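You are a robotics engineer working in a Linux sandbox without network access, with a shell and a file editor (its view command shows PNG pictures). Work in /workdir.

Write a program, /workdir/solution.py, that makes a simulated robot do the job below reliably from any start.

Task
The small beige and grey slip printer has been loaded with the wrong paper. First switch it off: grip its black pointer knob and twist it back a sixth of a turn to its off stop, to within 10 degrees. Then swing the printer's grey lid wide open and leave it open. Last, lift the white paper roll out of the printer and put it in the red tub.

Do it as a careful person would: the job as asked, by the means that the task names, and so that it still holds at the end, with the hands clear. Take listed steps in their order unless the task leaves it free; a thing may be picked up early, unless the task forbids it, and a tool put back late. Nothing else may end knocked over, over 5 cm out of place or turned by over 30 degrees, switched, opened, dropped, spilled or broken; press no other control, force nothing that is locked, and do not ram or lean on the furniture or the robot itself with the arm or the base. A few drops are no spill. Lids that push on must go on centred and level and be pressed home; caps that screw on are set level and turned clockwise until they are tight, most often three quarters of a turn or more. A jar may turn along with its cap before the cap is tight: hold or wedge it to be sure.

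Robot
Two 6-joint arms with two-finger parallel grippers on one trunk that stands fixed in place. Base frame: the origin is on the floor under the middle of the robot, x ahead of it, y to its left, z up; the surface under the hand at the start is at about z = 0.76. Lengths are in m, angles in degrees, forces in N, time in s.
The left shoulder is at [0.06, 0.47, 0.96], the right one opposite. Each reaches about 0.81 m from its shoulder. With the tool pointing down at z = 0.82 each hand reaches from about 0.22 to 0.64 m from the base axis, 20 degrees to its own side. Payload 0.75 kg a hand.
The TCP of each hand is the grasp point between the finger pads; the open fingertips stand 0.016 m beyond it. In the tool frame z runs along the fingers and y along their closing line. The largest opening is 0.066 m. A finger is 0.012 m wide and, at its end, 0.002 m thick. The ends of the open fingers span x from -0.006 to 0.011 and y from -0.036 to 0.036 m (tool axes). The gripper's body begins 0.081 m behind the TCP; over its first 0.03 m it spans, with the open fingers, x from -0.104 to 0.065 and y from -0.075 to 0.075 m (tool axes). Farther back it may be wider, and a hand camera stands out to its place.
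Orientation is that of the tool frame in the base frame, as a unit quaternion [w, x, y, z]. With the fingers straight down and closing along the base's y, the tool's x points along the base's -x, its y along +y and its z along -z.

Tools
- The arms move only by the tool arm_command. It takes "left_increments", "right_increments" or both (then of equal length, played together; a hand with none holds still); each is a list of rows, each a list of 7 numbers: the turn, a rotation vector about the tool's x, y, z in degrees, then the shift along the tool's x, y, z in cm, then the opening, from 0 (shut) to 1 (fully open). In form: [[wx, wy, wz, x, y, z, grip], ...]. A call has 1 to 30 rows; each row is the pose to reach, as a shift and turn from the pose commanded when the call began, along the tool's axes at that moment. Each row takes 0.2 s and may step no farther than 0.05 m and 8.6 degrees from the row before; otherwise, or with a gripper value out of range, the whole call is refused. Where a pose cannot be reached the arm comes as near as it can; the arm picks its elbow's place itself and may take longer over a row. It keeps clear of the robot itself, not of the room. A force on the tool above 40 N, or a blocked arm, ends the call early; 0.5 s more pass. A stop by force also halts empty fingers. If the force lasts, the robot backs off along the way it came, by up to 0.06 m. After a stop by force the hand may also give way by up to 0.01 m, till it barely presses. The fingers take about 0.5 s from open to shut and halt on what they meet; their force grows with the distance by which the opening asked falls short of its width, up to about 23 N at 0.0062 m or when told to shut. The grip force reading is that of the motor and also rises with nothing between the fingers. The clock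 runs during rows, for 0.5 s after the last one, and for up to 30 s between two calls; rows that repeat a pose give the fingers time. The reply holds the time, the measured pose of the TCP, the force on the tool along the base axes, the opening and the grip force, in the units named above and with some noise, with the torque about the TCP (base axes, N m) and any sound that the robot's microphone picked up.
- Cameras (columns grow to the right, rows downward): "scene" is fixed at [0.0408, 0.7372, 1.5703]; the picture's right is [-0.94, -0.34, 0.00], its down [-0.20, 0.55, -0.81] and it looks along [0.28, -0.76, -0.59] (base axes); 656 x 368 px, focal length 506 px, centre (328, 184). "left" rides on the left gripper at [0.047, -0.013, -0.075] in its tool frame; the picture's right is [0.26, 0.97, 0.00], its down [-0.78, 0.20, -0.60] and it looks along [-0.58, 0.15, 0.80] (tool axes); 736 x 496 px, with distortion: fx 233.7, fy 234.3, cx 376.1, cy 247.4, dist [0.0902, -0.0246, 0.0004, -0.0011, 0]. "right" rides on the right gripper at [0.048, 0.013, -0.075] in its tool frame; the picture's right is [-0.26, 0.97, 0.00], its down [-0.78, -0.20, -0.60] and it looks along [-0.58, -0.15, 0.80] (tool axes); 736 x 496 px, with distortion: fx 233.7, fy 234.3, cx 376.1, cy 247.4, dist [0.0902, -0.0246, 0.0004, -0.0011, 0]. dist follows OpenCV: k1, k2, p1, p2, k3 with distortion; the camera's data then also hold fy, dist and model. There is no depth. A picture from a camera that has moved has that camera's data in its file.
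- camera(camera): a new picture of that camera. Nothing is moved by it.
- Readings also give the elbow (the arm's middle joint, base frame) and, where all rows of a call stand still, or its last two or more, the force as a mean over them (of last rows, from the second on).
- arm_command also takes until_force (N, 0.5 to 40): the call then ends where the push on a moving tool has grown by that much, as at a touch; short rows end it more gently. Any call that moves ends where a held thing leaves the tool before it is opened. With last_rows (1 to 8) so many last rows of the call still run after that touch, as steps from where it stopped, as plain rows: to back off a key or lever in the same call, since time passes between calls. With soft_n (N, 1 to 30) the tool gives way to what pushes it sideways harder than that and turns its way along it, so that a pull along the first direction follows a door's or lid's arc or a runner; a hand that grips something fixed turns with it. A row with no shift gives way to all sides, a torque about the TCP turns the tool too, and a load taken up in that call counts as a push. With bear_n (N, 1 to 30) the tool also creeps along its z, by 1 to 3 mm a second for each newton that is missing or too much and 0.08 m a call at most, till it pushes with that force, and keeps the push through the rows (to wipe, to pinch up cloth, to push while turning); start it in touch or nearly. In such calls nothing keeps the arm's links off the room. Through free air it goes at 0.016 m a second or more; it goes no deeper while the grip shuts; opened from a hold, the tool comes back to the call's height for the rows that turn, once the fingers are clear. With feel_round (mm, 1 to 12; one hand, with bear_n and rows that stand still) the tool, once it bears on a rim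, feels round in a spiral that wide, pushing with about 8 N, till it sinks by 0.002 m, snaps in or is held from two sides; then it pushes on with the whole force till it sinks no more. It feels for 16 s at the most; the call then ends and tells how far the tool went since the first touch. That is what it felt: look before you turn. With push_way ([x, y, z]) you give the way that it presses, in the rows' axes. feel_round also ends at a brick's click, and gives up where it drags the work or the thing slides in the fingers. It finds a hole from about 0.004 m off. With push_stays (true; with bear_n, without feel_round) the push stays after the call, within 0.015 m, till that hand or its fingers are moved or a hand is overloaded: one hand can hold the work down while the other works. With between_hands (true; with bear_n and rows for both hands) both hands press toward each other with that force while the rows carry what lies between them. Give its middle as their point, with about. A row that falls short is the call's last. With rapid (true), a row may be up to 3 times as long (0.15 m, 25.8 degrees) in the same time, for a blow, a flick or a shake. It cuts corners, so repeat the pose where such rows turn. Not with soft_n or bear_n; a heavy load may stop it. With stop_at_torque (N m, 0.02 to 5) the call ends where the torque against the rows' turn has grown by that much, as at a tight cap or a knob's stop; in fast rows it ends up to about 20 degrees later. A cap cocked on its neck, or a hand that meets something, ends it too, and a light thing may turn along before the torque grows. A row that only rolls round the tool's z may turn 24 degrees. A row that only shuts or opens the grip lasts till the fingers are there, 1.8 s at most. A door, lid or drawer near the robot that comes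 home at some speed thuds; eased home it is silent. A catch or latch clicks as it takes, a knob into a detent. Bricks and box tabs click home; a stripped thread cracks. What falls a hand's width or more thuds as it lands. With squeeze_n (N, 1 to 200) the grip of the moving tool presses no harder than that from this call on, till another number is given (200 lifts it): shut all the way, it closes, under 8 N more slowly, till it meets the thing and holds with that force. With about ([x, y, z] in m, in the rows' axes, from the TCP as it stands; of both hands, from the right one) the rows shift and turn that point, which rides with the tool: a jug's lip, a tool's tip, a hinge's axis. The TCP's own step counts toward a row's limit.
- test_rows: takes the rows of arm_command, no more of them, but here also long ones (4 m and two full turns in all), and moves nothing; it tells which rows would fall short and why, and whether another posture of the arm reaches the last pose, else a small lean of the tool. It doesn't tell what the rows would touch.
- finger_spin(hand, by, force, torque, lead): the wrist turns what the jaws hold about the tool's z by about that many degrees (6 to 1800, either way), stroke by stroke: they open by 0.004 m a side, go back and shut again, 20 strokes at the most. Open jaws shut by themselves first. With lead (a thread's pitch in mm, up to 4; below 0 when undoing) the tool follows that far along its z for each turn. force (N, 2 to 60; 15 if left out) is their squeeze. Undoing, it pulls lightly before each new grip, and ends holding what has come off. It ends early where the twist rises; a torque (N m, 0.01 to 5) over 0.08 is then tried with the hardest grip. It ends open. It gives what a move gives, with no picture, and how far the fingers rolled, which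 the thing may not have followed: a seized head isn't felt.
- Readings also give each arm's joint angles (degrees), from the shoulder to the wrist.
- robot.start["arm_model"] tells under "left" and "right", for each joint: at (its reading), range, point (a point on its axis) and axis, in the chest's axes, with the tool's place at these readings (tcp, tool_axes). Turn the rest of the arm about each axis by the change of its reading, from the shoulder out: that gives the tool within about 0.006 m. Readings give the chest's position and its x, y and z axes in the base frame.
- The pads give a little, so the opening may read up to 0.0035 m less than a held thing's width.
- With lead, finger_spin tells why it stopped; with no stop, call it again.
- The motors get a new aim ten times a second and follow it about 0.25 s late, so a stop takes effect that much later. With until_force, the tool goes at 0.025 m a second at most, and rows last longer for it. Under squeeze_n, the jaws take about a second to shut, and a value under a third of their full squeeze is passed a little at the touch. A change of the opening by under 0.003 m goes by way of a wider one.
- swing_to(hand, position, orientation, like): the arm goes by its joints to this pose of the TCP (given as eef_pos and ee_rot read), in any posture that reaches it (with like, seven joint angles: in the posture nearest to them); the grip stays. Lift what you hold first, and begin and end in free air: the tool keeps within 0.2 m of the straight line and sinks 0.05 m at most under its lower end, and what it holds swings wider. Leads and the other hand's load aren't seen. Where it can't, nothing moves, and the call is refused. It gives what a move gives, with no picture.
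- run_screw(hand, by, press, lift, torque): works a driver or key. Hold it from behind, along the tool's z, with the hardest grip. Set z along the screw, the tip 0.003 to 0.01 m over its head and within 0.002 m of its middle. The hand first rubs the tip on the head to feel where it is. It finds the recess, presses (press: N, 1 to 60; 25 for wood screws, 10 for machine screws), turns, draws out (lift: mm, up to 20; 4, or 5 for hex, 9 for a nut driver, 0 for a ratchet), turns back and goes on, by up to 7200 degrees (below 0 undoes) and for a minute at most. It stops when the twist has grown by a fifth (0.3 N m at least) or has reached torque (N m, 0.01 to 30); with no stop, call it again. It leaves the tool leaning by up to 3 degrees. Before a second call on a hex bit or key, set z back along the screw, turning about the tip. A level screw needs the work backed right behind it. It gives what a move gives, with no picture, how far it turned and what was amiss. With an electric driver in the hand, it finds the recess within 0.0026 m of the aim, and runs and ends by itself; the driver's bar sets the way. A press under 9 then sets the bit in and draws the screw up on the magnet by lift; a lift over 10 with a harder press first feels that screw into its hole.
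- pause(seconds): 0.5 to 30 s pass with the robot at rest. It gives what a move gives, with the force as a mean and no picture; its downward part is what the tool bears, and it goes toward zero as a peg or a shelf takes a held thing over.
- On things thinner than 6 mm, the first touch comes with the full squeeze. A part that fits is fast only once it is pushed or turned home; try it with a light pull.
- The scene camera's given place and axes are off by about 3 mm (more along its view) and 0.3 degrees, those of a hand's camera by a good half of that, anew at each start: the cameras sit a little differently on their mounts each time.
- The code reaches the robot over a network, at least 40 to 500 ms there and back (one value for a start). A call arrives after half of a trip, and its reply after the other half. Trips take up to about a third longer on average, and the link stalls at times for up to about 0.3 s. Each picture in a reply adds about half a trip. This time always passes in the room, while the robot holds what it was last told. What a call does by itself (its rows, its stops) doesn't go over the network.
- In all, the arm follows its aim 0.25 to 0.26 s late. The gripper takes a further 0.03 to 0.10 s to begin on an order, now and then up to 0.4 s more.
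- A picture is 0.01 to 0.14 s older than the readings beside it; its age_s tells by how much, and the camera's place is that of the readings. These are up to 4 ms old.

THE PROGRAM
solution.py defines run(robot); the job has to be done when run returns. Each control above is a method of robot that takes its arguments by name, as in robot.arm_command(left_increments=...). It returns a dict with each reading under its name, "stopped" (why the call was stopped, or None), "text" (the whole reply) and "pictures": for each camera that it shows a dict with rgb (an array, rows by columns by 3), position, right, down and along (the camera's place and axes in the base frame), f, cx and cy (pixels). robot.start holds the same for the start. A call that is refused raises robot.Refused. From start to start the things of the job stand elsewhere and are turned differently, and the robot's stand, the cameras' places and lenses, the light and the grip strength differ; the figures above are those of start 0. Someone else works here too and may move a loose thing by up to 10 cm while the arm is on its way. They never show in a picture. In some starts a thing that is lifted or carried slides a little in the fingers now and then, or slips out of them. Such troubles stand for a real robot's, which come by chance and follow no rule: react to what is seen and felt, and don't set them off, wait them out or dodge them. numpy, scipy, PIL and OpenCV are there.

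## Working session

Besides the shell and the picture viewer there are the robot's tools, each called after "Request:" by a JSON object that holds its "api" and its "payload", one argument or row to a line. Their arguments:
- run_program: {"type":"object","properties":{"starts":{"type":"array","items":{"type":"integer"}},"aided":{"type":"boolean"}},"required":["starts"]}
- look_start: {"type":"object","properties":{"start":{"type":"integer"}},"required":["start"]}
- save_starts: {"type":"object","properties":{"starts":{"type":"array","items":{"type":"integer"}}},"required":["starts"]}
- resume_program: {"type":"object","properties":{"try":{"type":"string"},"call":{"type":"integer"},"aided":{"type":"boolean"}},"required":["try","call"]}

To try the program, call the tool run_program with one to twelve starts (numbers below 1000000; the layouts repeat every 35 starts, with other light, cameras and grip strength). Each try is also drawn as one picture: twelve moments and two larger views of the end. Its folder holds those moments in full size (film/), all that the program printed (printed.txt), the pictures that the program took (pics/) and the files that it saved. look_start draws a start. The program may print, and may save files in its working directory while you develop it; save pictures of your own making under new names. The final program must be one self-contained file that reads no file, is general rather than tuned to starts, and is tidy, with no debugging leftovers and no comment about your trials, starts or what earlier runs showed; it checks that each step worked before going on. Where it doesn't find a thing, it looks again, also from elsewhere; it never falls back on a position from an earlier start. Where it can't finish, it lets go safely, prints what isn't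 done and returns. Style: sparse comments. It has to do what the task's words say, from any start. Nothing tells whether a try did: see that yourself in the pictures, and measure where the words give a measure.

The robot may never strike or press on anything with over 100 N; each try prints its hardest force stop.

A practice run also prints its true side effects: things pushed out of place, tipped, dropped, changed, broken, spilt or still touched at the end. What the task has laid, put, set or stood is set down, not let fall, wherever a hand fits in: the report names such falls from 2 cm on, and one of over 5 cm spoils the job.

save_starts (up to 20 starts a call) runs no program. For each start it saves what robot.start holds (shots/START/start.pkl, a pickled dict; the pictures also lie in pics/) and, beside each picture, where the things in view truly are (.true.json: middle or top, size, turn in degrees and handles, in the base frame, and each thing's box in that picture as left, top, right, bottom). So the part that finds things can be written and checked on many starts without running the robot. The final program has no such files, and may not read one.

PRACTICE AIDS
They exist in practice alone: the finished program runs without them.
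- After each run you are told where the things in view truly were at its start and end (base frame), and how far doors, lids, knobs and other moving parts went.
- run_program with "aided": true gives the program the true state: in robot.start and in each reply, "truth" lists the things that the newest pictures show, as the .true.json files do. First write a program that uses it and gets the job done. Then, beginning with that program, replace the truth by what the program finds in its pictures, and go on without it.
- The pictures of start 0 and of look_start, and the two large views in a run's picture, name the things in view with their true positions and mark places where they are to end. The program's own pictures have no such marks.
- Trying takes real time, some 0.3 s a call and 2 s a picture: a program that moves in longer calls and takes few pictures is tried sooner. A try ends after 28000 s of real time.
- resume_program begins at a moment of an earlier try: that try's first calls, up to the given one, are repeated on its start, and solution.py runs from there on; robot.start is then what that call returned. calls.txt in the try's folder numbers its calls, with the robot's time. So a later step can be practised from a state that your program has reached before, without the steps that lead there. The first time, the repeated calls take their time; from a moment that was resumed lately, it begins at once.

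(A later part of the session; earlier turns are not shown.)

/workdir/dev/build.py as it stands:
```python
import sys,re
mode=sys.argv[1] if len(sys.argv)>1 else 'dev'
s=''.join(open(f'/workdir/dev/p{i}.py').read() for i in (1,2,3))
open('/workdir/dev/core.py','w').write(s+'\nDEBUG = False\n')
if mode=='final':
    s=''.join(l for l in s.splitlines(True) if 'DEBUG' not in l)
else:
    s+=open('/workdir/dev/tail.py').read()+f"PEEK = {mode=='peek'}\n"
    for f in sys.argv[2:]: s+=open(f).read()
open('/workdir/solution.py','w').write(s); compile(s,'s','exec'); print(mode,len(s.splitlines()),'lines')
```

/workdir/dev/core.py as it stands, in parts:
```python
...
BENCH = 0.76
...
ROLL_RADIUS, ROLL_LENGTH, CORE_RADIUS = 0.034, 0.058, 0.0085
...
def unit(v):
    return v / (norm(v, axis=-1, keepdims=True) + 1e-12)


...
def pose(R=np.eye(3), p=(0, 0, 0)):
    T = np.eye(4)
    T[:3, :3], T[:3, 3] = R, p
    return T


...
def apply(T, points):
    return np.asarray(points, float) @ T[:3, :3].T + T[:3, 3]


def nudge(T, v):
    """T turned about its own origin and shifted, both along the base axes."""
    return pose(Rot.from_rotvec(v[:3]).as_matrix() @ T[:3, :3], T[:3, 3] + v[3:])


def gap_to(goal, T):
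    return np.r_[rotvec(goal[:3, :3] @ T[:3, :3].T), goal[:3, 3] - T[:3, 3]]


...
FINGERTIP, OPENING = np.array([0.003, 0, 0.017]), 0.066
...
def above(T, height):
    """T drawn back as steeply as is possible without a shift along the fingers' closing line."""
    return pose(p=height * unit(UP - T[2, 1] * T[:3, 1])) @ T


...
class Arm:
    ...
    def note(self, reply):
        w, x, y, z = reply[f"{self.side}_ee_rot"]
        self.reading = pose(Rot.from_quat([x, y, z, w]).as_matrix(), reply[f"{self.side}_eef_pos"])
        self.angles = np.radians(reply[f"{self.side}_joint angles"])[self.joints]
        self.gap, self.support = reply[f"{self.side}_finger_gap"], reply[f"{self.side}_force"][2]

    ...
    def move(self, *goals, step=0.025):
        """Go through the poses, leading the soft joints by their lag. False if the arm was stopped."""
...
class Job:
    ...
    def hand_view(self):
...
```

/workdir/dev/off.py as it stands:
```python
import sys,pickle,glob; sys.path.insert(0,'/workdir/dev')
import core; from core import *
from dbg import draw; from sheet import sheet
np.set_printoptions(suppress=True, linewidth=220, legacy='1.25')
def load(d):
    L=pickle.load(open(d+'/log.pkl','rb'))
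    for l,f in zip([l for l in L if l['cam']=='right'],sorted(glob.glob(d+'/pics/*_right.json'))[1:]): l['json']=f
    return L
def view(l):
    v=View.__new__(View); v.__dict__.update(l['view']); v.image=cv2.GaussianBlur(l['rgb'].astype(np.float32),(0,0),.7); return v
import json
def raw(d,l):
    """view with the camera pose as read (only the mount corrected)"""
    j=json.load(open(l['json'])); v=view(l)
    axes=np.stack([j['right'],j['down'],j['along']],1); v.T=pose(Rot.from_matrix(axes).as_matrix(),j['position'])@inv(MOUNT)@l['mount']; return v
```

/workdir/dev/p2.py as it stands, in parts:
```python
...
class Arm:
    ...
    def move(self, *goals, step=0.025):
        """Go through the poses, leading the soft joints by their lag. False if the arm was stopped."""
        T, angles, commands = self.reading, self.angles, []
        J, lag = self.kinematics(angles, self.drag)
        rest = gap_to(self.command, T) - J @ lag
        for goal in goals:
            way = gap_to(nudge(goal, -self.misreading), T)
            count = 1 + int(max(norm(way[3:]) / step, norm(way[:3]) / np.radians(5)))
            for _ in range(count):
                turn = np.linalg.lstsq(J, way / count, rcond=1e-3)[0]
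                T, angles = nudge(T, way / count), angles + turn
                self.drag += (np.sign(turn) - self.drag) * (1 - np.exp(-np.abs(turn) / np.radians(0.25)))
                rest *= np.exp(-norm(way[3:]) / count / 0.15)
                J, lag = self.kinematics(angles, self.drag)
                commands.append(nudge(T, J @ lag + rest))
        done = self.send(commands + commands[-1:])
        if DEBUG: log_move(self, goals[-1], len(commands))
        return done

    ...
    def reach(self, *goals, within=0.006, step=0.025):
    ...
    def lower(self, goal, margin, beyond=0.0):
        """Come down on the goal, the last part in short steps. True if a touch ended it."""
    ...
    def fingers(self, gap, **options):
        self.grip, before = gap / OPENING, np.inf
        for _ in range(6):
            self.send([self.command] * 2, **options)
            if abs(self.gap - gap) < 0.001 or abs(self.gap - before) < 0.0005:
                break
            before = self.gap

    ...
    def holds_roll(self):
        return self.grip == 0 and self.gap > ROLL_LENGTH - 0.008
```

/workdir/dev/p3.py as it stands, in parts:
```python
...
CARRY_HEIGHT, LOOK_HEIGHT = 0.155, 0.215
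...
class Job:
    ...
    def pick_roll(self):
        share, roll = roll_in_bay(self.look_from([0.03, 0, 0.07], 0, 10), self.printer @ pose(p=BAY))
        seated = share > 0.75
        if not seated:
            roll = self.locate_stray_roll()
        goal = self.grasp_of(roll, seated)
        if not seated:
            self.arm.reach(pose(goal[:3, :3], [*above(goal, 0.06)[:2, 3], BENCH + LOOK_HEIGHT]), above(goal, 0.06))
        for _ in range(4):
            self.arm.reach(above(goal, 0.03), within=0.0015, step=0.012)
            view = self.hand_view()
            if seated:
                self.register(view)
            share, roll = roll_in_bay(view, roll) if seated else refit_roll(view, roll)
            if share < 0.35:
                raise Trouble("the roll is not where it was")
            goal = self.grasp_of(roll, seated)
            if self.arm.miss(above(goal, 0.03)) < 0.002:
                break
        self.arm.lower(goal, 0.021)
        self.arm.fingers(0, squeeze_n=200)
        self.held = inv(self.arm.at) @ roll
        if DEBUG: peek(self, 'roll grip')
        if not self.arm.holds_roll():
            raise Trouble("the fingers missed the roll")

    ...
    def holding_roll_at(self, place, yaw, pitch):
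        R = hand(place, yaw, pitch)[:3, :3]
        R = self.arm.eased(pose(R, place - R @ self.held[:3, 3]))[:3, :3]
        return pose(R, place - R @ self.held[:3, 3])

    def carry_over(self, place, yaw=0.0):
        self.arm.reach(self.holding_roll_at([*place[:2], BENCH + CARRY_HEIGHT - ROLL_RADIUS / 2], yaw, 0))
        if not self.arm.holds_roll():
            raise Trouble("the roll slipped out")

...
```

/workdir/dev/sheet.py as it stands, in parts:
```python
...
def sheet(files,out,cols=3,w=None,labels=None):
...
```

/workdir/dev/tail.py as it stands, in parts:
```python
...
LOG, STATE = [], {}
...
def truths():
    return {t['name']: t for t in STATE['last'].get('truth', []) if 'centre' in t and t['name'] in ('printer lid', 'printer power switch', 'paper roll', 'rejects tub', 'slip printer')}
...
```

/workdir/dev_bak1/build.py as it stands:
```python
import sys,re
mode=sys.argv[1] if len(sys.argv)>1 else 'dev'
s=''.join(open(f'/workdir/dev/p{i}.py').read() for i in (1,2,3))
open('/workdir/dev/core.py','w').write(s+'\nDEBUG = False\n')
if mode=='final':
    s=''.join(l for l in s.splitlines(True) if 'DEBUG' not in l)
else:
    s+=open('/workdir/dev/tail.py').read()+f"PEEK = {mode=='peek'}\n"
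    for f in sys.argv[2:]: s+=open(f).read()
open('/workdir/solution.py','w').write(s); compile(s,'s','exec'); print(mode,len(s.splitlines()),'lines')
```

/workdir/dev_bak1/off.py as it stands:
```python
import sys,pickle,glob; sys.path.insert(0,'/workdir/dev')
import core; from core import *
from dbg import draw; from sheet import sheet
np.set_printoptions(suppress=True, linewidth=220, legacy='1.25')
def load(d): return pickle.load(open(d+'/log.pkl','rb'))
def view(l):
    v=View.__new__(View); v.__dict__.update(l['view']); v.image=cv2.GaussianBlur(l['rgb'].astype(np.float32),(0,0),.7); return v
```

```bash
cd /workdir; cut -c1-230 runs/022_start63/trace.txt | grep -v "^   lid\|^   bay\|ridge" | head -90
```

```text
  PIC 0 scene call 1 {'itch': 0.0, ' lid': 100.0, 'roll': [0.436, -0.245, 0.828], ' tub': [0.414, -0.334, 0.785], 'nter': [0.373, -0.15, 0.803]}
   outline 0.04 [ 0.417 -0.33   0.808] -6 [9.  7.5 0. ]
  PIC 1 scene call 2 {'itch': 0.0, ' lid': 100.0, 'roll': [0.436, -0.245, 0.828], ' tub': [0.414, -0.334, 0.785], 'nter': [0.373, -0.15, 0.803]}
   printer 0.82 0 1.0 True
    mv 3 t 82.7 rows 7 at [ 0.323 -0.149  0.997] err [ 0.7 -1.4  0.2 -2.6 -2.5  7.6] F [-8.3, -12.1, -3.9] elb 91.2 gap 0.0659 0.1
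  PIC 2 right call 4 {'itch': 0.0, ' lid': 100.0, 'roll': [0.436, -0.245, 0.828], 'nter': [0.373, -0.15, 0.803], ' tub': [0.414, -0.334, 0.785]}
   printer 0.83 0 0.9 True
  REG 0.9 [-1.2 -0.3 -0.7 -2.8 -7.6 -1.8] tip [-28.6   2.  139.6]
    mv 5 t 84.6 rows 4 at [ 0.348 -0.125  0.922] err [ 0.2 -0.7  0.2  0.9  0.8  3.3] F [-9.5, -11.2, -0.7] elb 88.7 gap 0.0659 0.1
  PIC 3 right call 6 {'itch': 0.0, ' lid': 100.0, 'roll': [0.436, -0.245, 0.828], 'nter': [0.373, -0.15, 0.803], ' tub': [0.414, -0.334, 0.785]}
  REG 0.93 [ 0.   0.1  0.2  0.6 -0.4 -0.6] tip [-9.6 21.3 63.9]
KNOB 0.5
    mv 7 t 86.0 rows 2 at [ 0.374 -0.148  0.929] err [-0.   0.1 -0.1 -0.5 -1.5 -0. ] F [11.5, 14.0, -1.7] elb 93.9 gap 0.0659 0.1
  PIC 4 right call 8 {'itch': 0.0, ' lid': 100.0, 'roll': [0.436, -0.245, 0.828], 'nter': [0.373, -0.15, 0.803], ' tub': [0.414, -0.334, 0.785]}
  REG 0.89 [ 0.3 -0.1  0.2 -0.6  0.3  0.4] tip [20.1 -1.6 69.6]
LID 104.0
  PIC 5 scene call 9 {'itch': 0.0, ' lid': 100.0, 'roll': [0.436, -0.245, 0.828], 'nter': [0.373, -0.15, 0.803], ' tub': [0.414, -0.334, 0.785]}
   outline 0.02 [ 0.42  -0.332  0.808] 0 [15.   4.5  0. ]
    mv 10 t 88.6 rows 7 at [ 0.27  -0.2    1.031] err [ 0.6 -1.3  0.1 -2.8  0.2  3.6] F [8.9, 10.1, 1.4] elb 101.2 gap 0.0659 0.0
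  PIC 6 right call 11 {'itch': 0.0, ' lid': 100.0, 'roll': [0.436, -0.245, 0.828], 'nter': [0.373, -0.15, 0.803], ' tub': [0.414, -0.334, 0.785]}
   outline 0.64 [ 0.42  -0.326  0.808] -2 [1.5 4.5 0. ]
    mv 12 t 91.0 rows 7 at [ 0.391 -0.321  0.999] err [ 0.4 -0.7 -0.2 -2.  -4.   7.2] F [-11.8, -3.3, -2.5] elb 101.7 gap 0.0659 0.1
  PIC 7 right call 13 {'itch': 0.0, ' lid': 100.0, 'roll': [0.436, -0.245, 0.828], ' tub': [0.414, -0.334, 0.785], 'nter': [0.373, -0.15, 0.803]}
   outline 0.96 [ 0.418 -0.332  0.808] 0 [3.  1.5 0. ]
TUB [ 0.418 -0.332]
   climb 0.65 [ 0.439 -0.242  0.829] [-0.    0.53  0.85]
IN 0.65 [0.021 0.089 0.021]
    mv 14 t 95.5 rows 8 at [ 0.383 -0.147  0.937] err [ 0.6 -0.7  0.1 -1.6 -0.8  7.7] F [-8.4, -10.9, -0.5] elb 92.8 gap 0.0659 0.1
    mv 15 t 96.5 rows 1 at [ 0.385 -0.145  0.931] err [ 0.3 -0.4 -0.   0.4  1.1  2.2] F [-10.1, -10.7, -1.7] elb 92.2 gap 0.0659 0.1
  PIC 8 right call 16 {'itch': 0.0, ' lid': 100.0, 'roll': [0.436, -0.245, 0.828], 'nter': [0.373, -0.15, 0.803], ' tub': [0.414, -0.334, 0.785]}
  REG 0.86 [ 0.   0.4 -0.1  0.3  0.1 -0.2] tip [29.8  1.2 72.5]
ROLL 0.39 [ 0.4343 -0.1488  0.806 ]
    mv 17 t 98.1 rows 3 at [ 0.396 -0.179  0.987] err [-0.5 -0.1  0.1 -3.6 -0.6 -4.6] F [-0.5, 0.0, -7.5] elb 81.4 gap 0.0659 0.2
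  PIC 9 right call 18 {'itch': 0.0, ' lid': 100.0, 'roll': [0.436, -0.245, 0.828], 'nter': [0.373, -0.15, 0.803], ' tub': [0.414, -0.334, 0.785]}
    mv 19 t 99.8 rows 4 at [ 0.396 -0.278  0.997] err [ 0.3 -0.4  0.1 -2.9  0.8  4.7] F [13.0, 9.7, 3.1] elb 95.7 gap 0.0659 0.1
  PIC 10 right call 20 {'itch': 0.0, ' lid': 100.0, 'roll': [0.436, -0.245, 0.828], ' tub': [0.414, -0.334, 0.785], 'nter': [0.373, -0.15, 0.803]}
    mv 21 t 101.1 rows 2 at [ 0.402 -0.229  0.996] err [ 0.7 -0.7 -0.   2.4 -0.7  4.5] F [-12.0, -9.1, -4.2] elb 88.6 gap 0.0659 0.1
  PIC 11 right call 22 {'itch': 0.0, ' lid': 100.0, 'roll': [0.436, -0.245, 0.828], 'nter': [0.373, -0.15, 0.803], ' tub': [0.414, -0.334, 0.785]}
   climb 0.77 [ 0.438 -0.242  0.831] [-0.    0.55  0.83]
GRASP 51 30 [1. 0. 0.] [ 0.   -0.06 -1.  ] -0.019
    mv 23 t 109.5 rows 20 at [ 0.438 -0.253  0.933] err [ 0.1 -0.5  0.1 -0.6 -1.3  6.8] F [1.0, 1.4, 6.2] elb 89.9 gap 0.0659 0.1
    mv 24 t 111.1 rows 4 at [ 0.439 -0.253  0.898] err [ 0.1 -0.6 -0.2  0.5 -0.6  1.6] F [1.4, 0.9, 5.2] elb 93.0 gap 0.0659 0.1
  PIC 12 right call 25 {'itch': 0.0, ' lid': 100.0, 'roll': [0.436, -0.245, 0.828], ' tub': [0.414, -0.334, 0.785], 'nter': [0.373, -0.15, 0.803]}
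   climb 0.86 [ 0.44  -0.241  0.829] [-0.    0.55  0.84]
GRASP 33 30 [1. 0. 0.] [ 0.   -0.05 -1.  ] -0.019
    mv 26 t 113.2 rows 1 at [ 0.439 -0.25   0.895] err [ 0.1 -0.1 -0.2 -0.3  1.  -0.3] F [-12.6, -6.6, -0.2] elb 92.4 gap 0.0659 0.1
  PIC 13 right call 27 {'itch': 0.0, ' lid': 100.0, 'roll': [0.436, -0.245, 0.828], ' tub': [0.414, -0.334, 0.785], 'nter': [0.373, -0.15, 0.803]}
   climb 0.86 [ 0.44  -0.241  0.829] [-0.01  0.54  0.84]
GRASP 33 30 [1.   0.01 0.  ] [ 0.   -0.05 -1.  ] -0.019
    mv 28 t 115.3 rows 2 at [ 0.441 -0.249  0.887] err [0.3 0.3 0.3 1.2 1.8 1.5] F [0.9, 2.1, 5.5] elb 92.6 gap 0.0659 0.1
    mv 29 t 116.3 rows 1 at [ 0.44  -0.251  0.882] err [-0.1  0.1  0.  -0.3 -0.3 -0.2] F [2.9, 2.2, 5.2] elb 93.6 gap 0.0659 0.1
    mv 30 t 117.3 rows 1 at [ 0.44  -0.251  0.88 ] err [-0.1 -0.1 -0.1 -0.3 -0.3  0.7] F [2.0, 2.0, 6.0] elb 93.9 gap 0.0659 0.0
    mv 31 t 118.3 rows 1 at [ 0.44  -0.252  0.877] err [ 0.1 -0.1  0.   0.4 -0.5  0.2] F [1.8, 1.8, 5.8] elb 94.2 gap 0.0659 0.1
    mv 32 t 119.3 rows 1 at [ 0.44  -0.252  0.873] err [ 0.   0.   0.   0.3 -0.8 -0.7] F [-1.8, -1.3, 5.4] elb 94.3 gap 0.0659 0.1
    mv 33 t 120.3 rows 1 at [ 0.441 -0.251  0.87 ] err [ 0.   0.   0.   0.9 -0.1 -0.1] F [-0.2, -1.2, 5.6] elb 94.3 gap 0.0659 0.0
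    mv 34 t 121.2 rows 1 at [ 0.44  -0.25   0.868] err [-0.1 -0.3  0.  -0.3  0.9  1. ] F [2.8, 0.3, 5.7] elb 94.7 gap 0.0659 0.2
    mv 35 t 122.2 rows 1 at [ 0.44  -0.25   0.865] err [ 0.3 -0.1  0.  -0.1  1.2  1. ] F [1.1, 2.2, 6.3] elb 94.9 gap 0.0659 0.0
PEEK roll grip gap 0.0629 call 37
    mv 38 t 126.7 rows 6 at [ 0.439 -0.252  0.93 ] err [-0.2  0.2 -0.2 -1.  -1.7 -1.9] F [1.2, 0.0, -10.3] elb 89.7 gap 0.0629 31.2
PEEK lift end gap 0.0629 call 38
   HEARD thud call 39
 stop 39 ['heard: thud', 'stopped in row 19 (right hand): the held thing left the tool; the commanded pose is now the measured one'] [-9.9, -4.9, -1.9] 0.0
    mv 39 t 131.0 rows 18 at [ 0.408 -0.329  0.938] err [ 0.4 -0.9 -3.8 -0.4  2.1  4.4] F [-9.9, -4.9, -1.9] elb 106.3 gap 0.0 23.7
Trouble: what the fingers held slipped out
    mv 41 t 134.2 rows 5 at [ 0.409 -0.328  0.986] err [-0.3  0.8  0.   0.7  1.2 -5.8] F [2.0, 0.0, -6.9] elb 99.3 gap 0.0201 0.1
    mv 43 t 137.4 rows 1 at [ 0.391 -0.322  0.992] err [ 0.5 -0.4 -0.1 -0.  -0.5  0.3] F [14.5, 5.0, 0.8] elb 102.1 gap 0.0658 0.1
  PIC 14 right call 44 {'itch': 0.0, ' lid': 100.0, 'roll': [0.409, -0.328, 0.792], ' tub': [0.411, -0.332, 0.785], 'nter': [0.373, -0.15, 0.803]}
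   outline 0.75 [ 0.414 -0.33   0.808] 0 [3.  1.5 0. ]
TUB [ 0.414 -0.33 ]
   climb 0.89 [ 0.421 -0.327  0.796] [ 0.39 -0.07 -0.92]
IN 0.89 [ 0.006  0.003 -0.012]
    mv 45 t 141.9 rows 8 at [ 0.375 -0.147  0.931] err [-0.1 -0.2 -0.   0.7 -0.7  2. ] F [-7.6, -11.1, 0.0] elb 93.6 gap 0.0658 0.1
  PIC 15 right call 46 {'itch': 0.0, ' lid': 100.0, 'roll': [0.409, -0.328, 0.792], 'nter': [0.373, -0.15, 0.803], ' tub': [0.411, -0.332, 0.785]}
  REG 0.96 [ 0.1 -0.2  0.1 -0.3 -0.3  0.3] tip [21.3 -0.3 71.6]
LID 96.0
    mv 48 t 145.1 rows 6 at [ 0.377 -0.143  0.987] err [-0.2 -0.   0.1  1.4  3.  -5.1] F [1.5, 1.1, -8.3] elb 85.4 gap 0.0658 0.1
Done.
```

```bash
cd /workdir; grep -v "^    mv\|^   lid\|^   bay\|ridge" runs/021_start65/trace.txt | cut -c1-200 | head -70; cat dev/sheet.py; cat dev/dbg.py
```

```text
  PIC 0 scene call 1 {'itch': 0.0, ' lid': 100.0, 'roll': [0.384, -0.182, 0.789], ' tub': [0.375, -0.298, 0.785], 'nter': [0.372, -0.051, 0.803]}
   outline 0.99 [ 0.372 -0.297  0.808] 2 [3.  1.5 0. ]
  PIC 1 scene call 2 {'itch': 0.0, ' lid': 100.0, 'roll': [0.384, -0.182, 0.789], ' tub': [0.375, -0.298, 0.785], 'nter': [0.372, -0.051, 0.803]}
   printer 0.59 32 0.02 False
   printer 0.58 24 0.02 False
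   printer 0.58 -40 0.36 False
  PIC 2 right call 4 {'itch': 0.0, ' lid': 100.0, 'roll': [0.384, -0.182, 0.789], ' tub': [0.375, -0.298, 0.785], 'nter': [0.372, -0.051, 0.803]}
   printer 0.59 -48 0.0 False
   printer 0.58 32 0.0 False
   printer 0.58 0 0.02 False
  PIC 3 scene call 5 {'itch': 0.0, ' lid': 100.0, 'roll': [0.384, -0.182, 0.789], ' tub': [0.375, -0.298, 0.785], 'nter': [0.372, -0.051, 0.803]}
   printer 0.83 0 0.97 True
  PIC 4 right call 7 {'itch': 0.0, ' lid': 100.0, 'roll': [0.384, -0.182, 0.789], 'nter': [0.372, -0.051, 0.803], ' tub': [0.375, -0.298, 0.785]}
   printer 0.87 0 1.0 True
  REG 1.0 [ 0.1  1.4 -5.3  1.  -1.1 -3.8] tip [-34.1  -2.7 140.3]
  PIC 5 right call 10 {'itch': 0.0, ' lid': 100.0, 'roll': [0.384, -0.182, 0.789], 'nter': [0.372, -0.051, 0.803], ' tub': [0.375, -0.298, 0.785]}
  REG 0.99 [-0.2  0.  -0.  -0.1 -0.7  0.4] tip [-9.1 20.7 58.4]
KNOB 0.0
  PIC 6 right call 12 {'itch': 0.0, ' lid': 100.0, 'roll': [0.384, -0.182, 0.789], 'nter': [0.372, -0.051, 0.803], ' tub': [0.375, -0.298, 0.785]}
  REG 0.96 [ 0.4 -0.1 -0.   0.2  0.8 -1.5] tip [17.9  1.1 70.1]
LID 96.0
  PIC 7 right call 14 {'itch': 0.0, ' lid': 100.0, 'roll': [0.384, -0.182, 0.789], ' tub': [0.375, -0.298, 0.785], 'nter': [0.372, -0.051, 0.803]}
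   outline 1.0 [ 0.37  -0.299  0.808] 2 [3. 3. 0.]
TUB [ 0.37  -0.299]
   climb 0.37 [ 0.454 -0.37   0.859] [0.73 0.02 0.68]
IN 0.37 [ 0.082 -0.074  0.051]
  PIC 8 right call 17 {'itch': 0.0, ' lid': 100.0, 'roll': [0.384, -0.182, 0.789], 'nter': [0.372, -0.051, 0.803], ' tub': [0.375, -0.298, 0.785]}
  REG 0.93 [ 0.1  0.1  0.  -0.  -0.1 -0.2] tip [30.2  1.6 74.1]
ROLL 0.25 [ 0.4239 -0.0555  0.806 ]
  PIC 9 right call 19 {'itch': 0.0, ' lid': 100.0, 'roll': [0.384, -0.182, 0.789], 'nter': [0.372, -0.051, 0.803], ' tub': [0.375, -0.298, 0.785]}
  PIC 10 right call 21 {'itch': 0.0, ' lid': 100.0, 'roll': [0.384, -0.182, 0.789], ' tub': [0.375, -0.298, 0.785], 'nter': [0.372, -0.051, 0.803]}
  PIC 11 right call 23 {'itch': 0.0, ' lid': 100.0, 'roll': [0.384, -0.182, 0.789], 'nter': [0.372, -0.051, 0.803], ' tub': [0.375, -0.298, 0.785]}
   climb 0.75 [ 0.382 -0.187  0.799] [-0.22  0.08  0.97]
GRASP 36 30 [ 0.19  0.98 -0.04] [ 0.05 -0.05 -1.  ] -0.011
  PIC 12 right call 27 {'itch': 0.0, ' lid': 100.0, 'roll': [0.384, -0.182, 0.789], ' tub': [0.375, -0.298, 0.785], 'nter': [0.372, -0.051, 0.803]}
   climb 0.84 [ 0.377 -0.185  0.793] [-0.02  0.02  1.  ]
GRASP 32 30 [ 0.17  0.99 -0.02] [ 0.02 -0.02 -1.  ] -0.011
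  PIC 13 right call 29 {'itch': 0.0, ' lid': 100.0, 'roll': [0.384, -0.182, 0.789], ' tub': [0.375, -0.298, 0.785], 'nter': [0.372, -0.051, 0.803]}
   climb 0.85 [ 0.377 -0.185  0.792] [-0.02  0.01  1.  ]
GRASP 32 30 [ 0.1   0.99 -0.  ] [ 0.02 -0.01 -1.  ] -0.009
  PIC 14 right call 32 {'itch': 0.0, ' lid': 100.0, 'roll': [0.384, -0.182, 0.789], ' tub': [0.375, -0.298, 0.785], 'nter': [0.372, -0.051, 0.803]}
   climb 0.89 [ 0.377 -0.185  0.792] [0.   0.01 1.  ]
GRASP 32 30 [ 0.02  1.   -0.01] [-0.   -0.01 -1.  ] -0.011
  PIC 15 right call 34 {'itch': 0.0, ' lid': 100.0, 'roll': [0.384, -0.182, 0.789], ' tub': [0.375, -0.298, 0.785], 'nter': [0.372, -0.051, 0.803]}
   climb 0.89 [ 0.376 -0.185  0.793] [0.02 0.   1.  ]
GRASP 32 30 [ 0.09  1.   -0.  ] [-0.02 -0.   -1.  ] -0.009
PEEK roll grip gap 0.0646 call 44
PEEK lift end gap 0.0646 call 45
  PIC 16 right call 47 {'itch': 0.0, ' lid': 100.0, 'roll': [0.36, -0.295, 0.898], ' tub': [0.375, -0.298, 0.785], 'nter': [0.372, -0.051, 0.803]}
SHOWS 0.74 0.07
  PIC 17 right call 49 {'itch': 0.0, ' lid': 100.0, 'roll': [0.35, -0.127, 0.964], 'nter': [0.372, -0.051, 0.803], ' tub': [0.375, -0.298, 0.785]}
   outline 0.65 [ 0.368 -0.307  0.808] 0 [1.5 1.5 0. ]
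TUB [ 0.368 -0.307]
PEEK in tub gap 0.0644 call 59
  PIC 18 right call 63 {'itch': 0.0, ' lid': 100.0, 'roll': [0.367, -0.307, 0.792], ' tub': [0.375, -0.298, 0.785]}
   outline 0.75 [ 0.37  -0.302  0.808] 2 [3. 3. 0.]
TUB [ 0.37  -0.302]
   climb 0.94 [ 0.366 -0.311  0.794] [-0.15  0.04  0.99]
IN 0.94 [-0.005 -0.009 -0.014]
  PIC 19 right call 66 {'itch': 0.0, ' lid': 100.0, 'roll': [0.367, -0.307, 0.792], 'nter': [0.372, -0.051, 0.803], ' tub': [0.375, -0.298, 0.785]}
  REG 0.93 [-0.  -0.1  0.   1.8 -0.7  1.3] tip [17.9  2.1 71.3]
LID 96.0
Done.
import sys,glob
from PIL import Image,ImageDraw
def sheet(files,out,cols=3,w=None,labels=None):
    ims=[Image.open(f).convert('RGB') if isinstance(f,str) else Image.fromarray(f) for f in files]
    w=w or ims[0].width; h=max(int(i.height*w/i.width) for i in ims)
    W=Image.new('RGB',(w*cols,h*((len(ims)+cols-1)//cols)))
    for k,i in enumerate(ims):
        i=i.resize((w,int(i.height*w/i.width)),Image.LANCZOS)
        t=labels[k] if labels else (files[k][-34:] if isinstance(files[k],str) else str(k))
        d=ImageDraw.Draw(i); d.rectangle((0,0,6*len(t)+4,12),fill=(0,0,0)); d.text((2,0),t,fill=(255,255,0))
        W.paste(i,(w*(k%cols),h*(k//cols)))
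    W.save(out)
if __name__=='__main__':
    sheet(sys.argv[4:],sys.argv[1],int(sys.argv[2]),int(sys.argv[3]))
import cv2,numpy as np
def draw(view, items, s=2):
    im = cv2.resize(view.image.clip(0,255).astype(np.uint8), None, fx=s, fy=s, interpolation=cv2.INTER_CUBIC)
    for X, col in items:
        for u in view.project(X).reshape(-1, 2):
            if np.abs(u).max() < 5000: cv2.circle(im, tuple(int(round(16 * ((a + .5) * s - .5))) for a in u), 18, col, -1, cv2.LINE_AA, 4)
    return im
```

```bash
cd /workdir; ls runs/022_start63 runs/022_start63/film; for d in runs/014_*; do echo $d; cat $d/printed.txt | cut -c1-400; done; sed -n 95,100p runs/022_start63/calls.txt | cut -c1-200
```

```text
runs/022_start63:
calls.txt
film
film.png
log.pkl
pics
printed.txt
solution.py
trace.txt

runs/022_start63/film:
00_78s.png
01_80s.png
02_80s.png
03_86s.png
04_86s.png
05_96s.png
06_110s.png
07_115s.png
08_122s.png
09_131s.png
10_142s.png
11_146s.png
runs/014_start55
INJ 4 10 [0.423, -0.199, 0.825]; Trouble: what the fingers held slipped out; STOP 86 ['right hand out of reach, approached as far as the arm can: row 17 (row 17: the arm is stretched; short by 0.016 m and 0.0 degrees)'] [-8.1, -12.4, -1.7] 0.0653; Trouble: the arm was stopped on its way; STOP 100 ['right hand out of reach, approached as far as the arm can: row 8 (row 8: the arm is stretched; short
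runs/014_start60
INJ 6 12 [0.329, -0.158, 0.794]; Trouble: what the fingers held slipped out; STOP 81 ['right hand out of reach, approached as far as the arm can: row 4 (row 4: the arm is stretched; short by 0.016 m and 1.0 degrees)'] [-12.2, -15.8, -2.0] 0.0659; Trouble: the arm was stopped on its way; STOP 96 ['right hand out of reach, approached as far as the arm can: row 4 (row 4: the arm is stretched; short b
runs/014_start63
INJ 3 9 [0.436, -0.245, 0.828]; Trouble: what the fingers held slipped out; Trouble: the fingers missed the roll; Trouble: the fingers missed the roll; Trouble: the fingers missed the roll; Trouble: the fingers missed the roll; Trouble: the fingers missed the roll; Trouble: the fingers missed the roll; Trouble: the fingers missed the roll; Trouble: the fingers missed the roll; Not done: put the ro
runs/014_start65
INJ 8 12 [0.384, -0.182, 0.789]; Trouble: what the fingers held slipped out; STOP 77 ['right hand out of reach, approached as far as the arm can: row 13 (row 13: joint 6 at its end (1 is at the shoulder); short by 0.009 m and 6.0 degrees'] [1.6, -1.5, 3.9] 0.0654; Trouble: the arm was stopped on its way; STOP 96 ['right hand out of reach, approached as far as the arm can: row 21 (row 21: joint 2 a
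runs/014_start66
INJ 4 11 [0.4, -0.213, 0.789]; Trouble: what the fingers held slipped out; STOP 84 ['stops so far: 1, the hardest at 41 N', 'stopped in row 20 (right hand): the force on the tool passed its limit at 41 N (the readings are from after the stop); the commanded pose is now the m'] [14.0, -1.1, 0.6] 0.064; Trouble: the arm was stopped on its way; STOP 101 ['stops so far: 2, the hardest at 41 N', 'stopp
runs/014_start67
INJ 1 12 [0.439, -0.096, 0.829]; Trouble: what the fingers held slipped out; Trouble: the roll is not to be seen; Trouble: the roll is not to be seen; Trouble: the roll is not to be seen; Trouble: the roll is not to be seen; Trouble: the roll is not to be seen; Trouble: the roll is not to be seen; Trouble: the roll is not to be seen; Trouble: the roll is not to be seen; Not done: put the roll in t
95 124.7 s arm_command
96 126.7 s arm_command
97 131.0 s arm_command
98 132.4 s arm_command
99 134.2 s arm_command
100 136.4 s arm_command
```

```bash
cd /workdir/dev; python - <<'EOF'
from off import *
L=load('/workdir/runs/022_start63')
sheet([L[i]['rgb'] for i in (11,13,14)]+sorted(glob.glob('/workdir/runs/022_start63/film/*scene*'))[7:10],'/workdir/pics/s1.png',3,600)
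EOF
```

```text
(no output)
```

View /workdir/pics/s1.png

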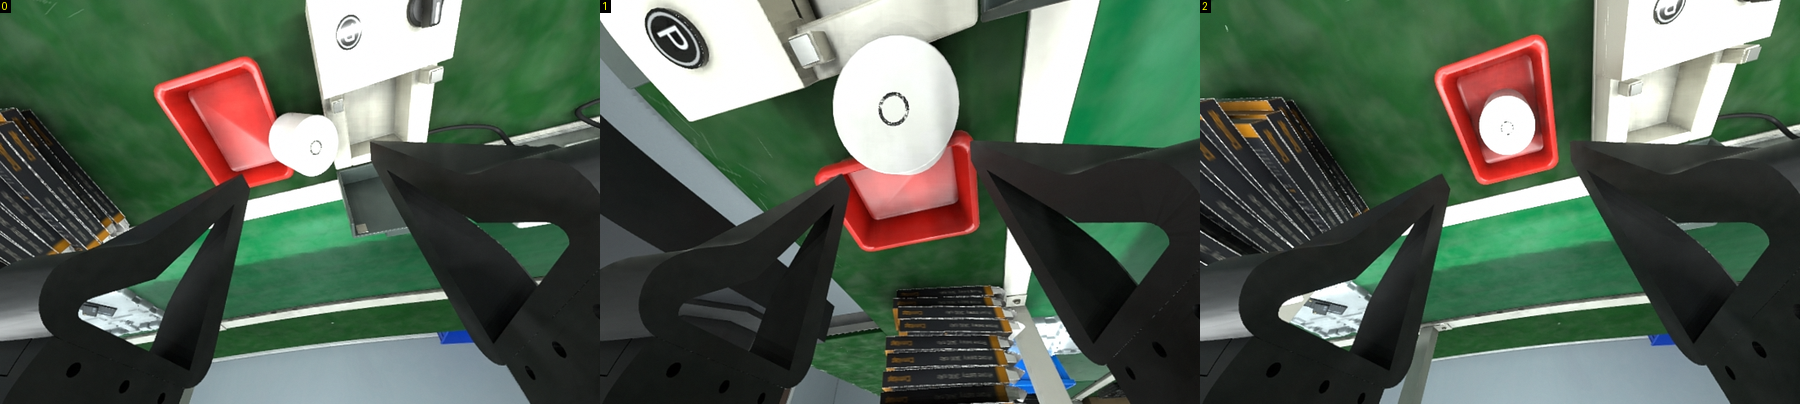

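```bash
cd /workdir; cat > dev/x_hold.py <<'EOF'

def _run(robot):
    job = Job(robot); arm = job.arm; arm.grip = 0.0; job.held = pose(p=[0,0,.03])
    def where(tag):
        job.hand_view(); LOG[-1]['tag'] = tag; r = truths().get('paper roll')
        print('W', tag, arm.gap, STATE.get('reading', {}).get('right_finger_force'), r and ((1000 * (np.array(r['centre']) - apply(arm.at, FINGERTIP))).round(), r.get('tilt'), r.get('yaw')))
    where('grip')
    T = arm.at
    arm.move(above(T, 0.02), step=0.008); where('lift')
    for k in range(4):
        arm.note(robot.pause(seconds=4)); where('hold')
    arm.move(above(T, 0.04), step=0.008); where('lift')
    arm.move(pose(p=[-0.02, -0.08, 0]) @ above(T, 0.04), step=0.008); where('over')
    for k in range(2):
        arm.note(robot.pause(seconds=4)); where('hold')
EOF
python dev/build.py dev dev/x_hold.py dev/x_model.py
```

```text
dev 1020 lines
```

Request:
{"api": "resume_program", "payload": {
  "try": "022_start63",
  "call": 95,
  "aided": true
}}

```text
start 63: the program ran to its end; ended at 159 s after 19 calls; force stops 0; side effects: paper roll is still touched; picture: runs/023_start63/film.png
truly, at the start (base frame, m): printer power switch middle [0.35, -0.12, 0.851], turned to 60.0 degrees (shut 0.0, open 60.0); printer lid middle [0.446, -0.15, 0.845], turned to -0.0 degrees (shut 0.0, open 100.0); paper roll middle [0.43, -0.15, 0.806], turned -90.0 degrees; rejects tub top [0.414, -0.333, 0.763], turned 90.0 degrees; print key middle [0.35, -0.18, 0.844], slid to -0.0 (shut 0.0, open 0.002); slip printer plug middle [0.543, 0.035, 0.845], turned -90.0 degrees; slip printer middle [0.373, -0.15, 0.803], turned -90.0 degrees; barcode reader plug middle [0.543, 0.135, 0.845], turned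 -90.0 degrees; rejects tub middle [0.414, -0.333, 0.785], turned 90.0 degrees; battery carton middle [0.377, -0.672, 0.954], turned -90.0 degrees; slip printer cord middle [0.509, -0.02, 0.772]; battery carton middle [0.39, -0.675, 0.934], turned -88.0 degrees; battery carton middle [0.385, -0.691, 0.913], turned -90.0 degrees; battery carton middle [0.388, -0.679, 0.893], turned -97.0 degrees; barcode reader cord middle [0.504, 0.216, 0.773]; battery carton middle [0.392, -0.675, 0.872], turned -101.0 degrees
truly, at the end (base frame, m): printer power switch middle [0.35, -0.12, 0.851], turned to 0.0 degrees (shut 0.0, open 60.0); printer lid middle [0.521, -0.15, 0.86], turned to 100.0 degrees (shut 0.0, open 100.0); paper roll middle [0.415, -0.326, 0.868], turned -90.0 degrees; rejects tub middle [0.414, -0.335, 0.785], turned 90.0 degrees; print key middle [0.35, -0.18, 0.844], slid to -0.0 (shut 0.0, open 0.002); slip printer middle [0.373, -0.15, 0.803], turned -90.0 degrees; dust flap middle [0.485, -0.618, 0.955], turned to 89.3 degrees (shut 0.0, open 150.0); dust flap middle [0.496, -0.62, 0.935], turned to 77.0 degrees (shut 0.0, open 150.0); dust flap middle [0.493, -0.638, 0.914], turned to 81.0 degrees (shut 0.0, open 150.0); dust flap middle [0.502, -0.64, 0.894], turned to 83.3 degrees (shut 0.0, open 150.0); dust flap middle [0.508, -0.645, 0.873], turned to 79.2 degrees (shut 0.0, open 150.0); dust flap middle [0.506, -0.646, 0.853], turned to 88.7 degrees (shut 0.0, open 150.0); battery carton middle [0.414, -0.663, 0.831], turned -106.0 degrees; dust flap middle [0.533, -0.64, 0.832], turned to 89.7 degrees (shut 0.0, open 150.0); dust flap middle [0.529, -0.638, 0.812], turned to 81.4 degrees (shut 0.0, open 150.0); battery carton middle [0.411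, -0.661, 0.811], turned -105.0 degrees
truly, parts that move: printer power switch turns from 0 (shut) to 60 (open) degrees: 60 at the start, 0 to 60 on the way, 0 at the end; printer lid turns from 0 (shut) to 100 (open) degrees: -0 at the start, -0 to 100 on the way, 100 at the end; print key slides from 0 (shut) to 2 (open) mm: -0 at the start, -0 to -0 on the way, -0 at the end; dust flap turns from 0 (shut) to 150 (open) degrees: 77 at the start, 77 to 77 on the way, 77 at the end; dust flap turns from 0 (shut) to 150 (open) degrees: 81 at the start, 81 to 81 on the way, 81 at the end; dust flap turns from 0 (shut) to 150 (open) degrees: 83.3 at the start, 83.3 to 83.3 on the way, 83.3 at the end; dust flap turns from 0 (shut) to 150 (open) degrees: 79.2 at the start, 79.2 to 79.2 on the way, 79.2 at the end; dust flap turns from 0 (shut) to 150 (open) degrees: 88.7 at the start, 88.7 to 88.7 on the way, 88.7 at the end
```

```bash
cd /workdir; grep "^W\|stop\|STOP\|HEARD" runs/023_start63/trace.txt | cut -c1-200; cd dev; python - <<'EOF'
from off import *
L=pickle.load(open('/workdir/runs/023_start63/log.pkl','rb'))
sheet([l['rgb'] for l in L][:9],'/workdir/pics/s1.png',3,500)
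EOF
```

```text
W grip 0.0629 None (array([ -1.,   7., -18.]), 57, -90.0)
W lift 0.0629 31.4 (array([ -1.,   7., -18.]), 56, -92.0)
W hold 0.0629 31.1 (array([ -1.,   7., -18.]), 56, -91.0)
W hold 0.0629 31.0 (array([ -1.,   7., -18.]), 57, -91.0)
W hold 0.0629 30.7 (array([ -1.,   7., -18.]), 57, -91.0)
W hold 0.0629 30.7 (array([ -1.,   7., -18.]), 57, -91.0)
W lift 0.0629 30.2 (array([ -1.,   8., -17.]), 57, -91.0)
W over 0.0629 30.8 (array([ -1.,   8., -18.]), 57, -90.0)
W hold 0.0629 30.7 (array([ -0.,   7., -18.]), 57, -90.0)
W hold 0.0627 30.7 (array([ -0.,   7., -18.]), 57, -90.0)
```

View /workdir/pics/s1.png

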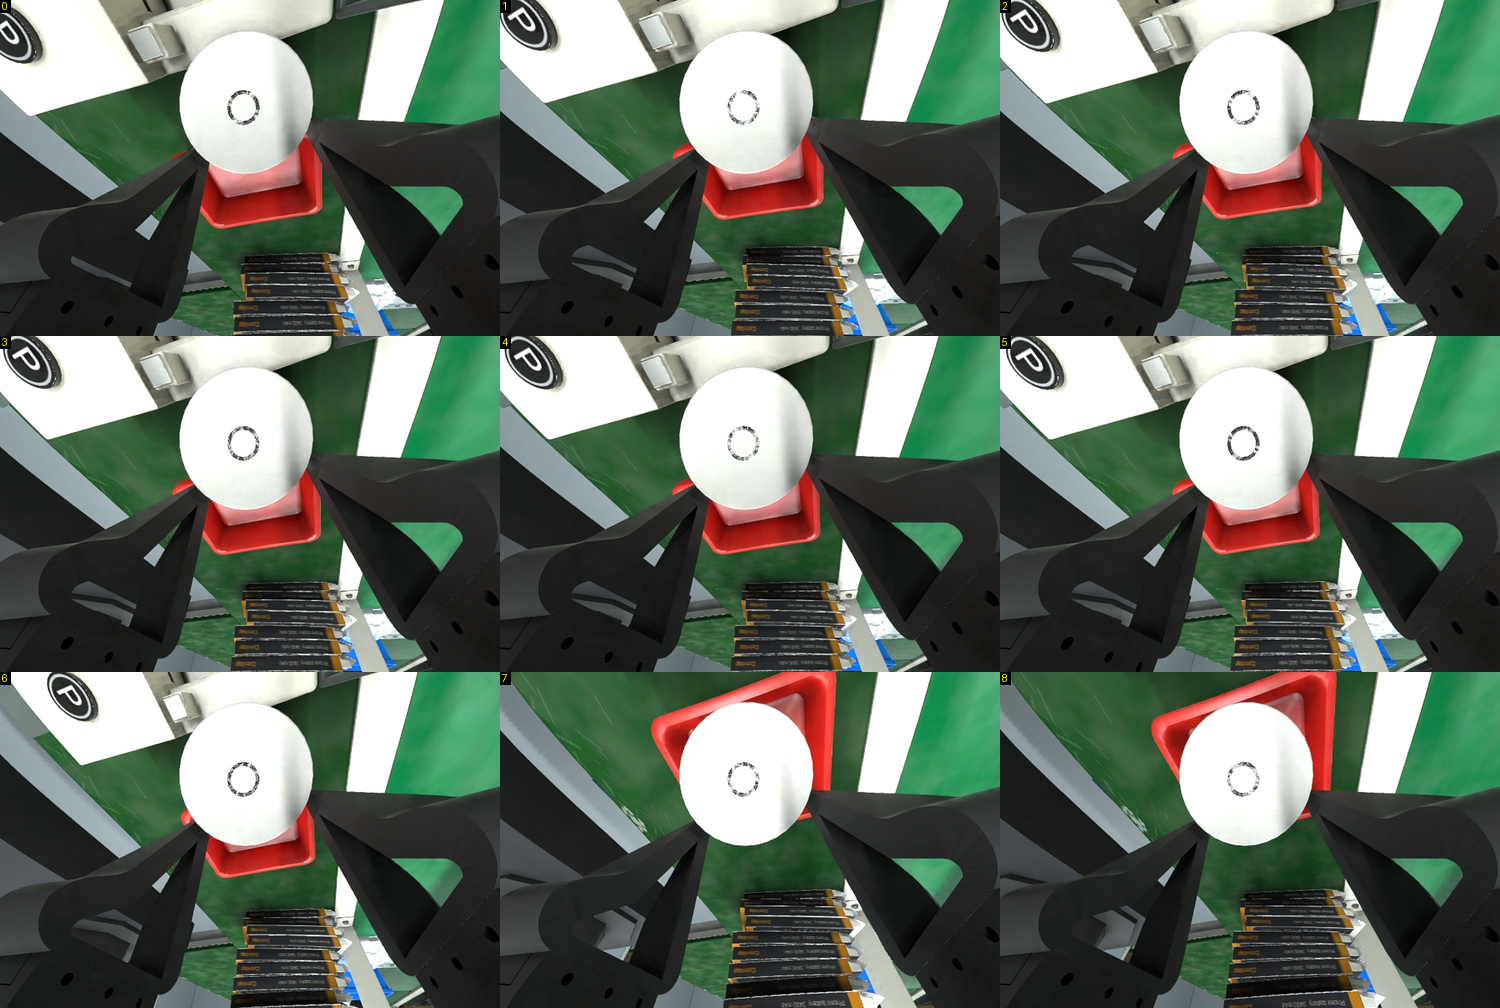

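```bash
cd /workdir; python - <<'EOF'
import re
p='dev/p2.py'; s=open(p).read()
s=s.replace('''        rest = gap_to(self.command, T) - J @ lag
        for goal in goals:
            way = gap_to(nudge(goal, -self.misreading), T)
            count = 1 + int(max(norm(way[3:]) / step, norm(way[:3]) / np.radians(5)))
''','''        rest = gap_to(self.command, T) - J @ lag
        # A roll that is held by its side stands no jolts.
        pace = 0.4 if self.holds_roll() and self.gap > ROLL_LENGTH + 0.003 else 1
        for goal in goals:
            way = gap_to(nudge(goal, -self.misreading), T)
            count = 1 + int(max(norm(way[3:]) / step, norm(way[:3]) / np.radians(5)) / pace)
''')
open(p,'w').write(s)
p='dev/p3.py'; s=open(p).read()
s=s.replace('''        self.arm.lower(goal, 0.021)
        self.arm.fingers(0, squeeze_n=200)
''','''        self.arm.lower(goal, 0.021)
        if not seated:
            to_axis = roll[:3, :3] @ unit(apply(inv(roll) @ goal, FINGERTIP) * [-1, 0, -1])
            self.arm.move(pose(p=0.004 * to_axis) @ self.arm.at)
        self.arm.fingers(0, squeeze_n=200)
''')
s=s.replace('''        self.arm.reach(self.holding_roll_at([*place[:2], BENCH + CARRY_HEIGHT - ROLL_RADIUS / 2], yaw, 0))
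        if not''','''        """Sideways first, so that the roll does not pass over the printer's controls."""
        x, y, _ = apply(self.arm.at, self.held[:3, 3])
        z = BENCH + CARRY_HEIGHT - ROLL_RADIUS / 2
        self.arm.reach(*(self.holding_roll_at(p, yaw, 0) for p in ([x, (y + place[1]) / 2, z], [*place[:2], z])))
        if not''')
open(p,'w').write(s)
EOF
python dev/build.py dev dev/x_model.py
```

```text
dev 1013 lines
```

Request:
{"api": "resume_program", "payload": {
  "try": "014_start63",
  "call": 58,
  "aided": true
}}

```text
start 63: the program ran to its end; ended at 174 s after 60 calls; force stops 0; side effects: none; picture: runs/024_start63/film.png
truly, at the start (base frame, m): printer power switch middle [0.35, -0.12, 0.851], turned to 60.0 degrees (shut 0.0, open 60.0); printer lid middle [0.446, -0.15, 0.845], turned to -0.0 degrees (shut 0.0, open 100.0); paper roll middle [0.43, -0.15, 0.806], turned -90.0 degrees; rejects tub top [0.414, -0.333, 0.763], turned 90.0 degrees; print key middle [0.35, -0.18, 0.844], slid to -0.0 (shut 0.0, open 0.002); slip printer plug middle [0.543, 0.035, 0.845], turned -90.0 degrees; slip printer middle [0.373, -0.15, 0.803], turned -90.0 degrees; barcode reader plug middle [0.543, 0.135, 0.845], turned -90.0 degrees; rejects tub middle [0.414, -0.333, 0.785], turned 90.0 degrees; battery carton middle [0.377, -0.672, 0.954], turned -90.0 degrees; slip printer cord middle [0.509, -0.02, 0.772]; battery carton middle [0.39, -0.675, 0.934], turned -88.0 degrees; battery carton middle [0.385, -0.691, 0.913], turned -90.0 degrees; battery carton middle [0.388, -0.679, 0.893], turned -97.0 degrees; barcode reader cord middle [0.504, 0.216, 0.773]; battery carton middle [0.392, -0.675, 0.872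], turned -101.0 degrees
truly, at the end (base frame, m): printer power switch middle [0.35, -0.12, 0.851], turned to 0.0 degrees (shut 0.0, open 60.0); printer lid middle [0.521, -0.15, 0.86], turned to 100.0 degrees (shut 0.0, open 100.0); paper roll middle [0.41, -0.337, 0.792], turned 64.0 degrees; rejects tub top [0.414, -0.334, 0.763], turned 90.0 degrees; print key middle [0.35, -0.18, 0.844], slid to -0.0 (shut 0.0, open 0.002); slip printer middle [0.373, -0.15, 0.803], turned -90.0 degrees; rejects tub middle [0.414, -0.334, 0.785], turned 90.0 degrees; slip printer cord middle [0.509, -0.02, 0.772]; barcode reader plug middle [0.543, 0.135, 0.845], turned -90.0 degrees; barcode reader cord middle [0.504, 0.216, 0.773]
truly, parts that move: printer power switch turns from 0 (shut) to 60 (open) degrees: 60 at the start, 0 to 60 on the way, 0 at the end; printer lid turns from 0 (shut) to 100 (open) degrees: -0 at the start, -0 to 100 on the way, 100 at the end; print key slides from 0 (shut) to 2 (open) mm: -0 at the start, -0 to -0 on the way, -0 at the end; dust flap turns from 0 (shut) to 150 (open) degrees: 77 at the start, 77 to 77 on the way, 77 at the end; dust flap turns from 0 (shut) to 150 (open) degrees: 81 at the start, 81 to 81 on the way, 81 at the end; dust flap turns from 0 (shut) to 150 (open) degrees: 83.3 at the start, 83.3 to 83.3 on the way, 83.3 at the end; dust flap turns from 0 (shut) to 150 (open) degrees: 79.2 at the start, 79.2 to 79.2 on the way, 79.2 at the end; dust flap turns from 0 (shut) to 150 (open) degrees: 88.7 at the start, 88.7 to 88.7 on the way, 88.7 at the end
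Done.
```

Request:
{"api": "resume_program", "payload": {
  "try": "014_start55",
  "call": 62,
  "aided": true
}}

```text
start 55: the program ran to its end; ended at 168 s after 60 calls; force stops 0; side effects: none; picture: runs/025_start55/film.png
truly, at the start (base frame, m): printer power switch middle [0.35, -0.07, 0.851], turned to 60.0 degrees (shut 0.0, open 60.0); printer lid middle [0.446, -0.1, 0.845], turned to -0.0 degrees (shut 0.0, open 100.0); paper roll middle [0.43, -0.1, 0.806], turned -90.0 degrees; rejects tub top [0.391, -0.286, 0.763], turned 81.0 degrees; print key middle [0.35, -0.13, 0.844], slid to -0.0 (shut 0.0, open 0.002); slip printer middle [0.372, -0.1, 0.803], turned -90.0 degrees; slip printer plug middle [0.543, 0.085, 0.845], turned -90.0 degrees; rejects tub middle [0.391, -0.286, 0.785], turned 81.0 degrees; barcode reader plug middle [0.543, 0.185, 0.845], turned -90.0 degrees; slip printer cord middle [0.509, 0.03, 0.772]; barcode reader cord middle [0.504, 0.266, 0.773]
truly, at the end (base frame, m): printer power switch middle [0.351, -0.071, 0.851], turned to 0.0 degrees (shut 0.0, open 60.0); printer lid middle [0.522, -0.102, 0.86], turned to 100.0 degrees (shut 0.0, open 100.0); paper roll middle [0.393, -0.302, 0.792], turned 98.0 degrees; rejects tub top [0.391, -0.287, 0.763], turned 81.0 degrees; print key middle [0.35, -0.131, 0.844], slid to -0.0 (shut 0.0, open 0.002); slip printer middle [0.373, -0.101, 0.803], turned -90.0 degrees; rejects tub middle [0.391, -0.287, 0.785], turned 81.0 degrees; slip printer plug middle [0.543, 0.085, 0.845], turned -90.0 degrees; slip printer cord middle [0.509, 0.029, 0.772]; barcode reader plug middle [0.543, 0.185, 0.845], turned -90.0 degrees; barcode reader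 cord middle [0.504, 0.266, 0.773]
truly, parts that move: printer power switch turns from 0 (shut) to 60 (open) degrees: 60 at the start, 0 to 60 on the way, 0 at the end; printer lid turns from 0 (shut) to 100 (open) degrees: -0 at the start, -0 to 100 on the way, 100 at the end; print key slides from 0 (shut) to 2 (open) mm: -0 at the start, -0 to -0 on the way, -0 at the end; dust flap turns from 0 (shut) to 150 (open) degrees: 89.3 at the start, 89.3 to 89.3 on the way, 89.3 at the end; dust flap turns from 0 (shut) to 150 (open) degrees: 77 at the start, 77 to 77 on the way, 77 at the end; dust flap turns from 0 (shut) to 150 (open) degrees: 81 at the start, 81 to 81 on the way, 81 at the end; dust flap turns from 0 (shut) to 150 (open) degrees: 83.3 at the start, 83.3 to 83.3 on the way, 83.3 at the end; dust flap turns from 0 (shut) to 150 (open) degrees: 79.2 at the start, 79.2 to 79.2 on the way, 79.2 at the end
Done.
```

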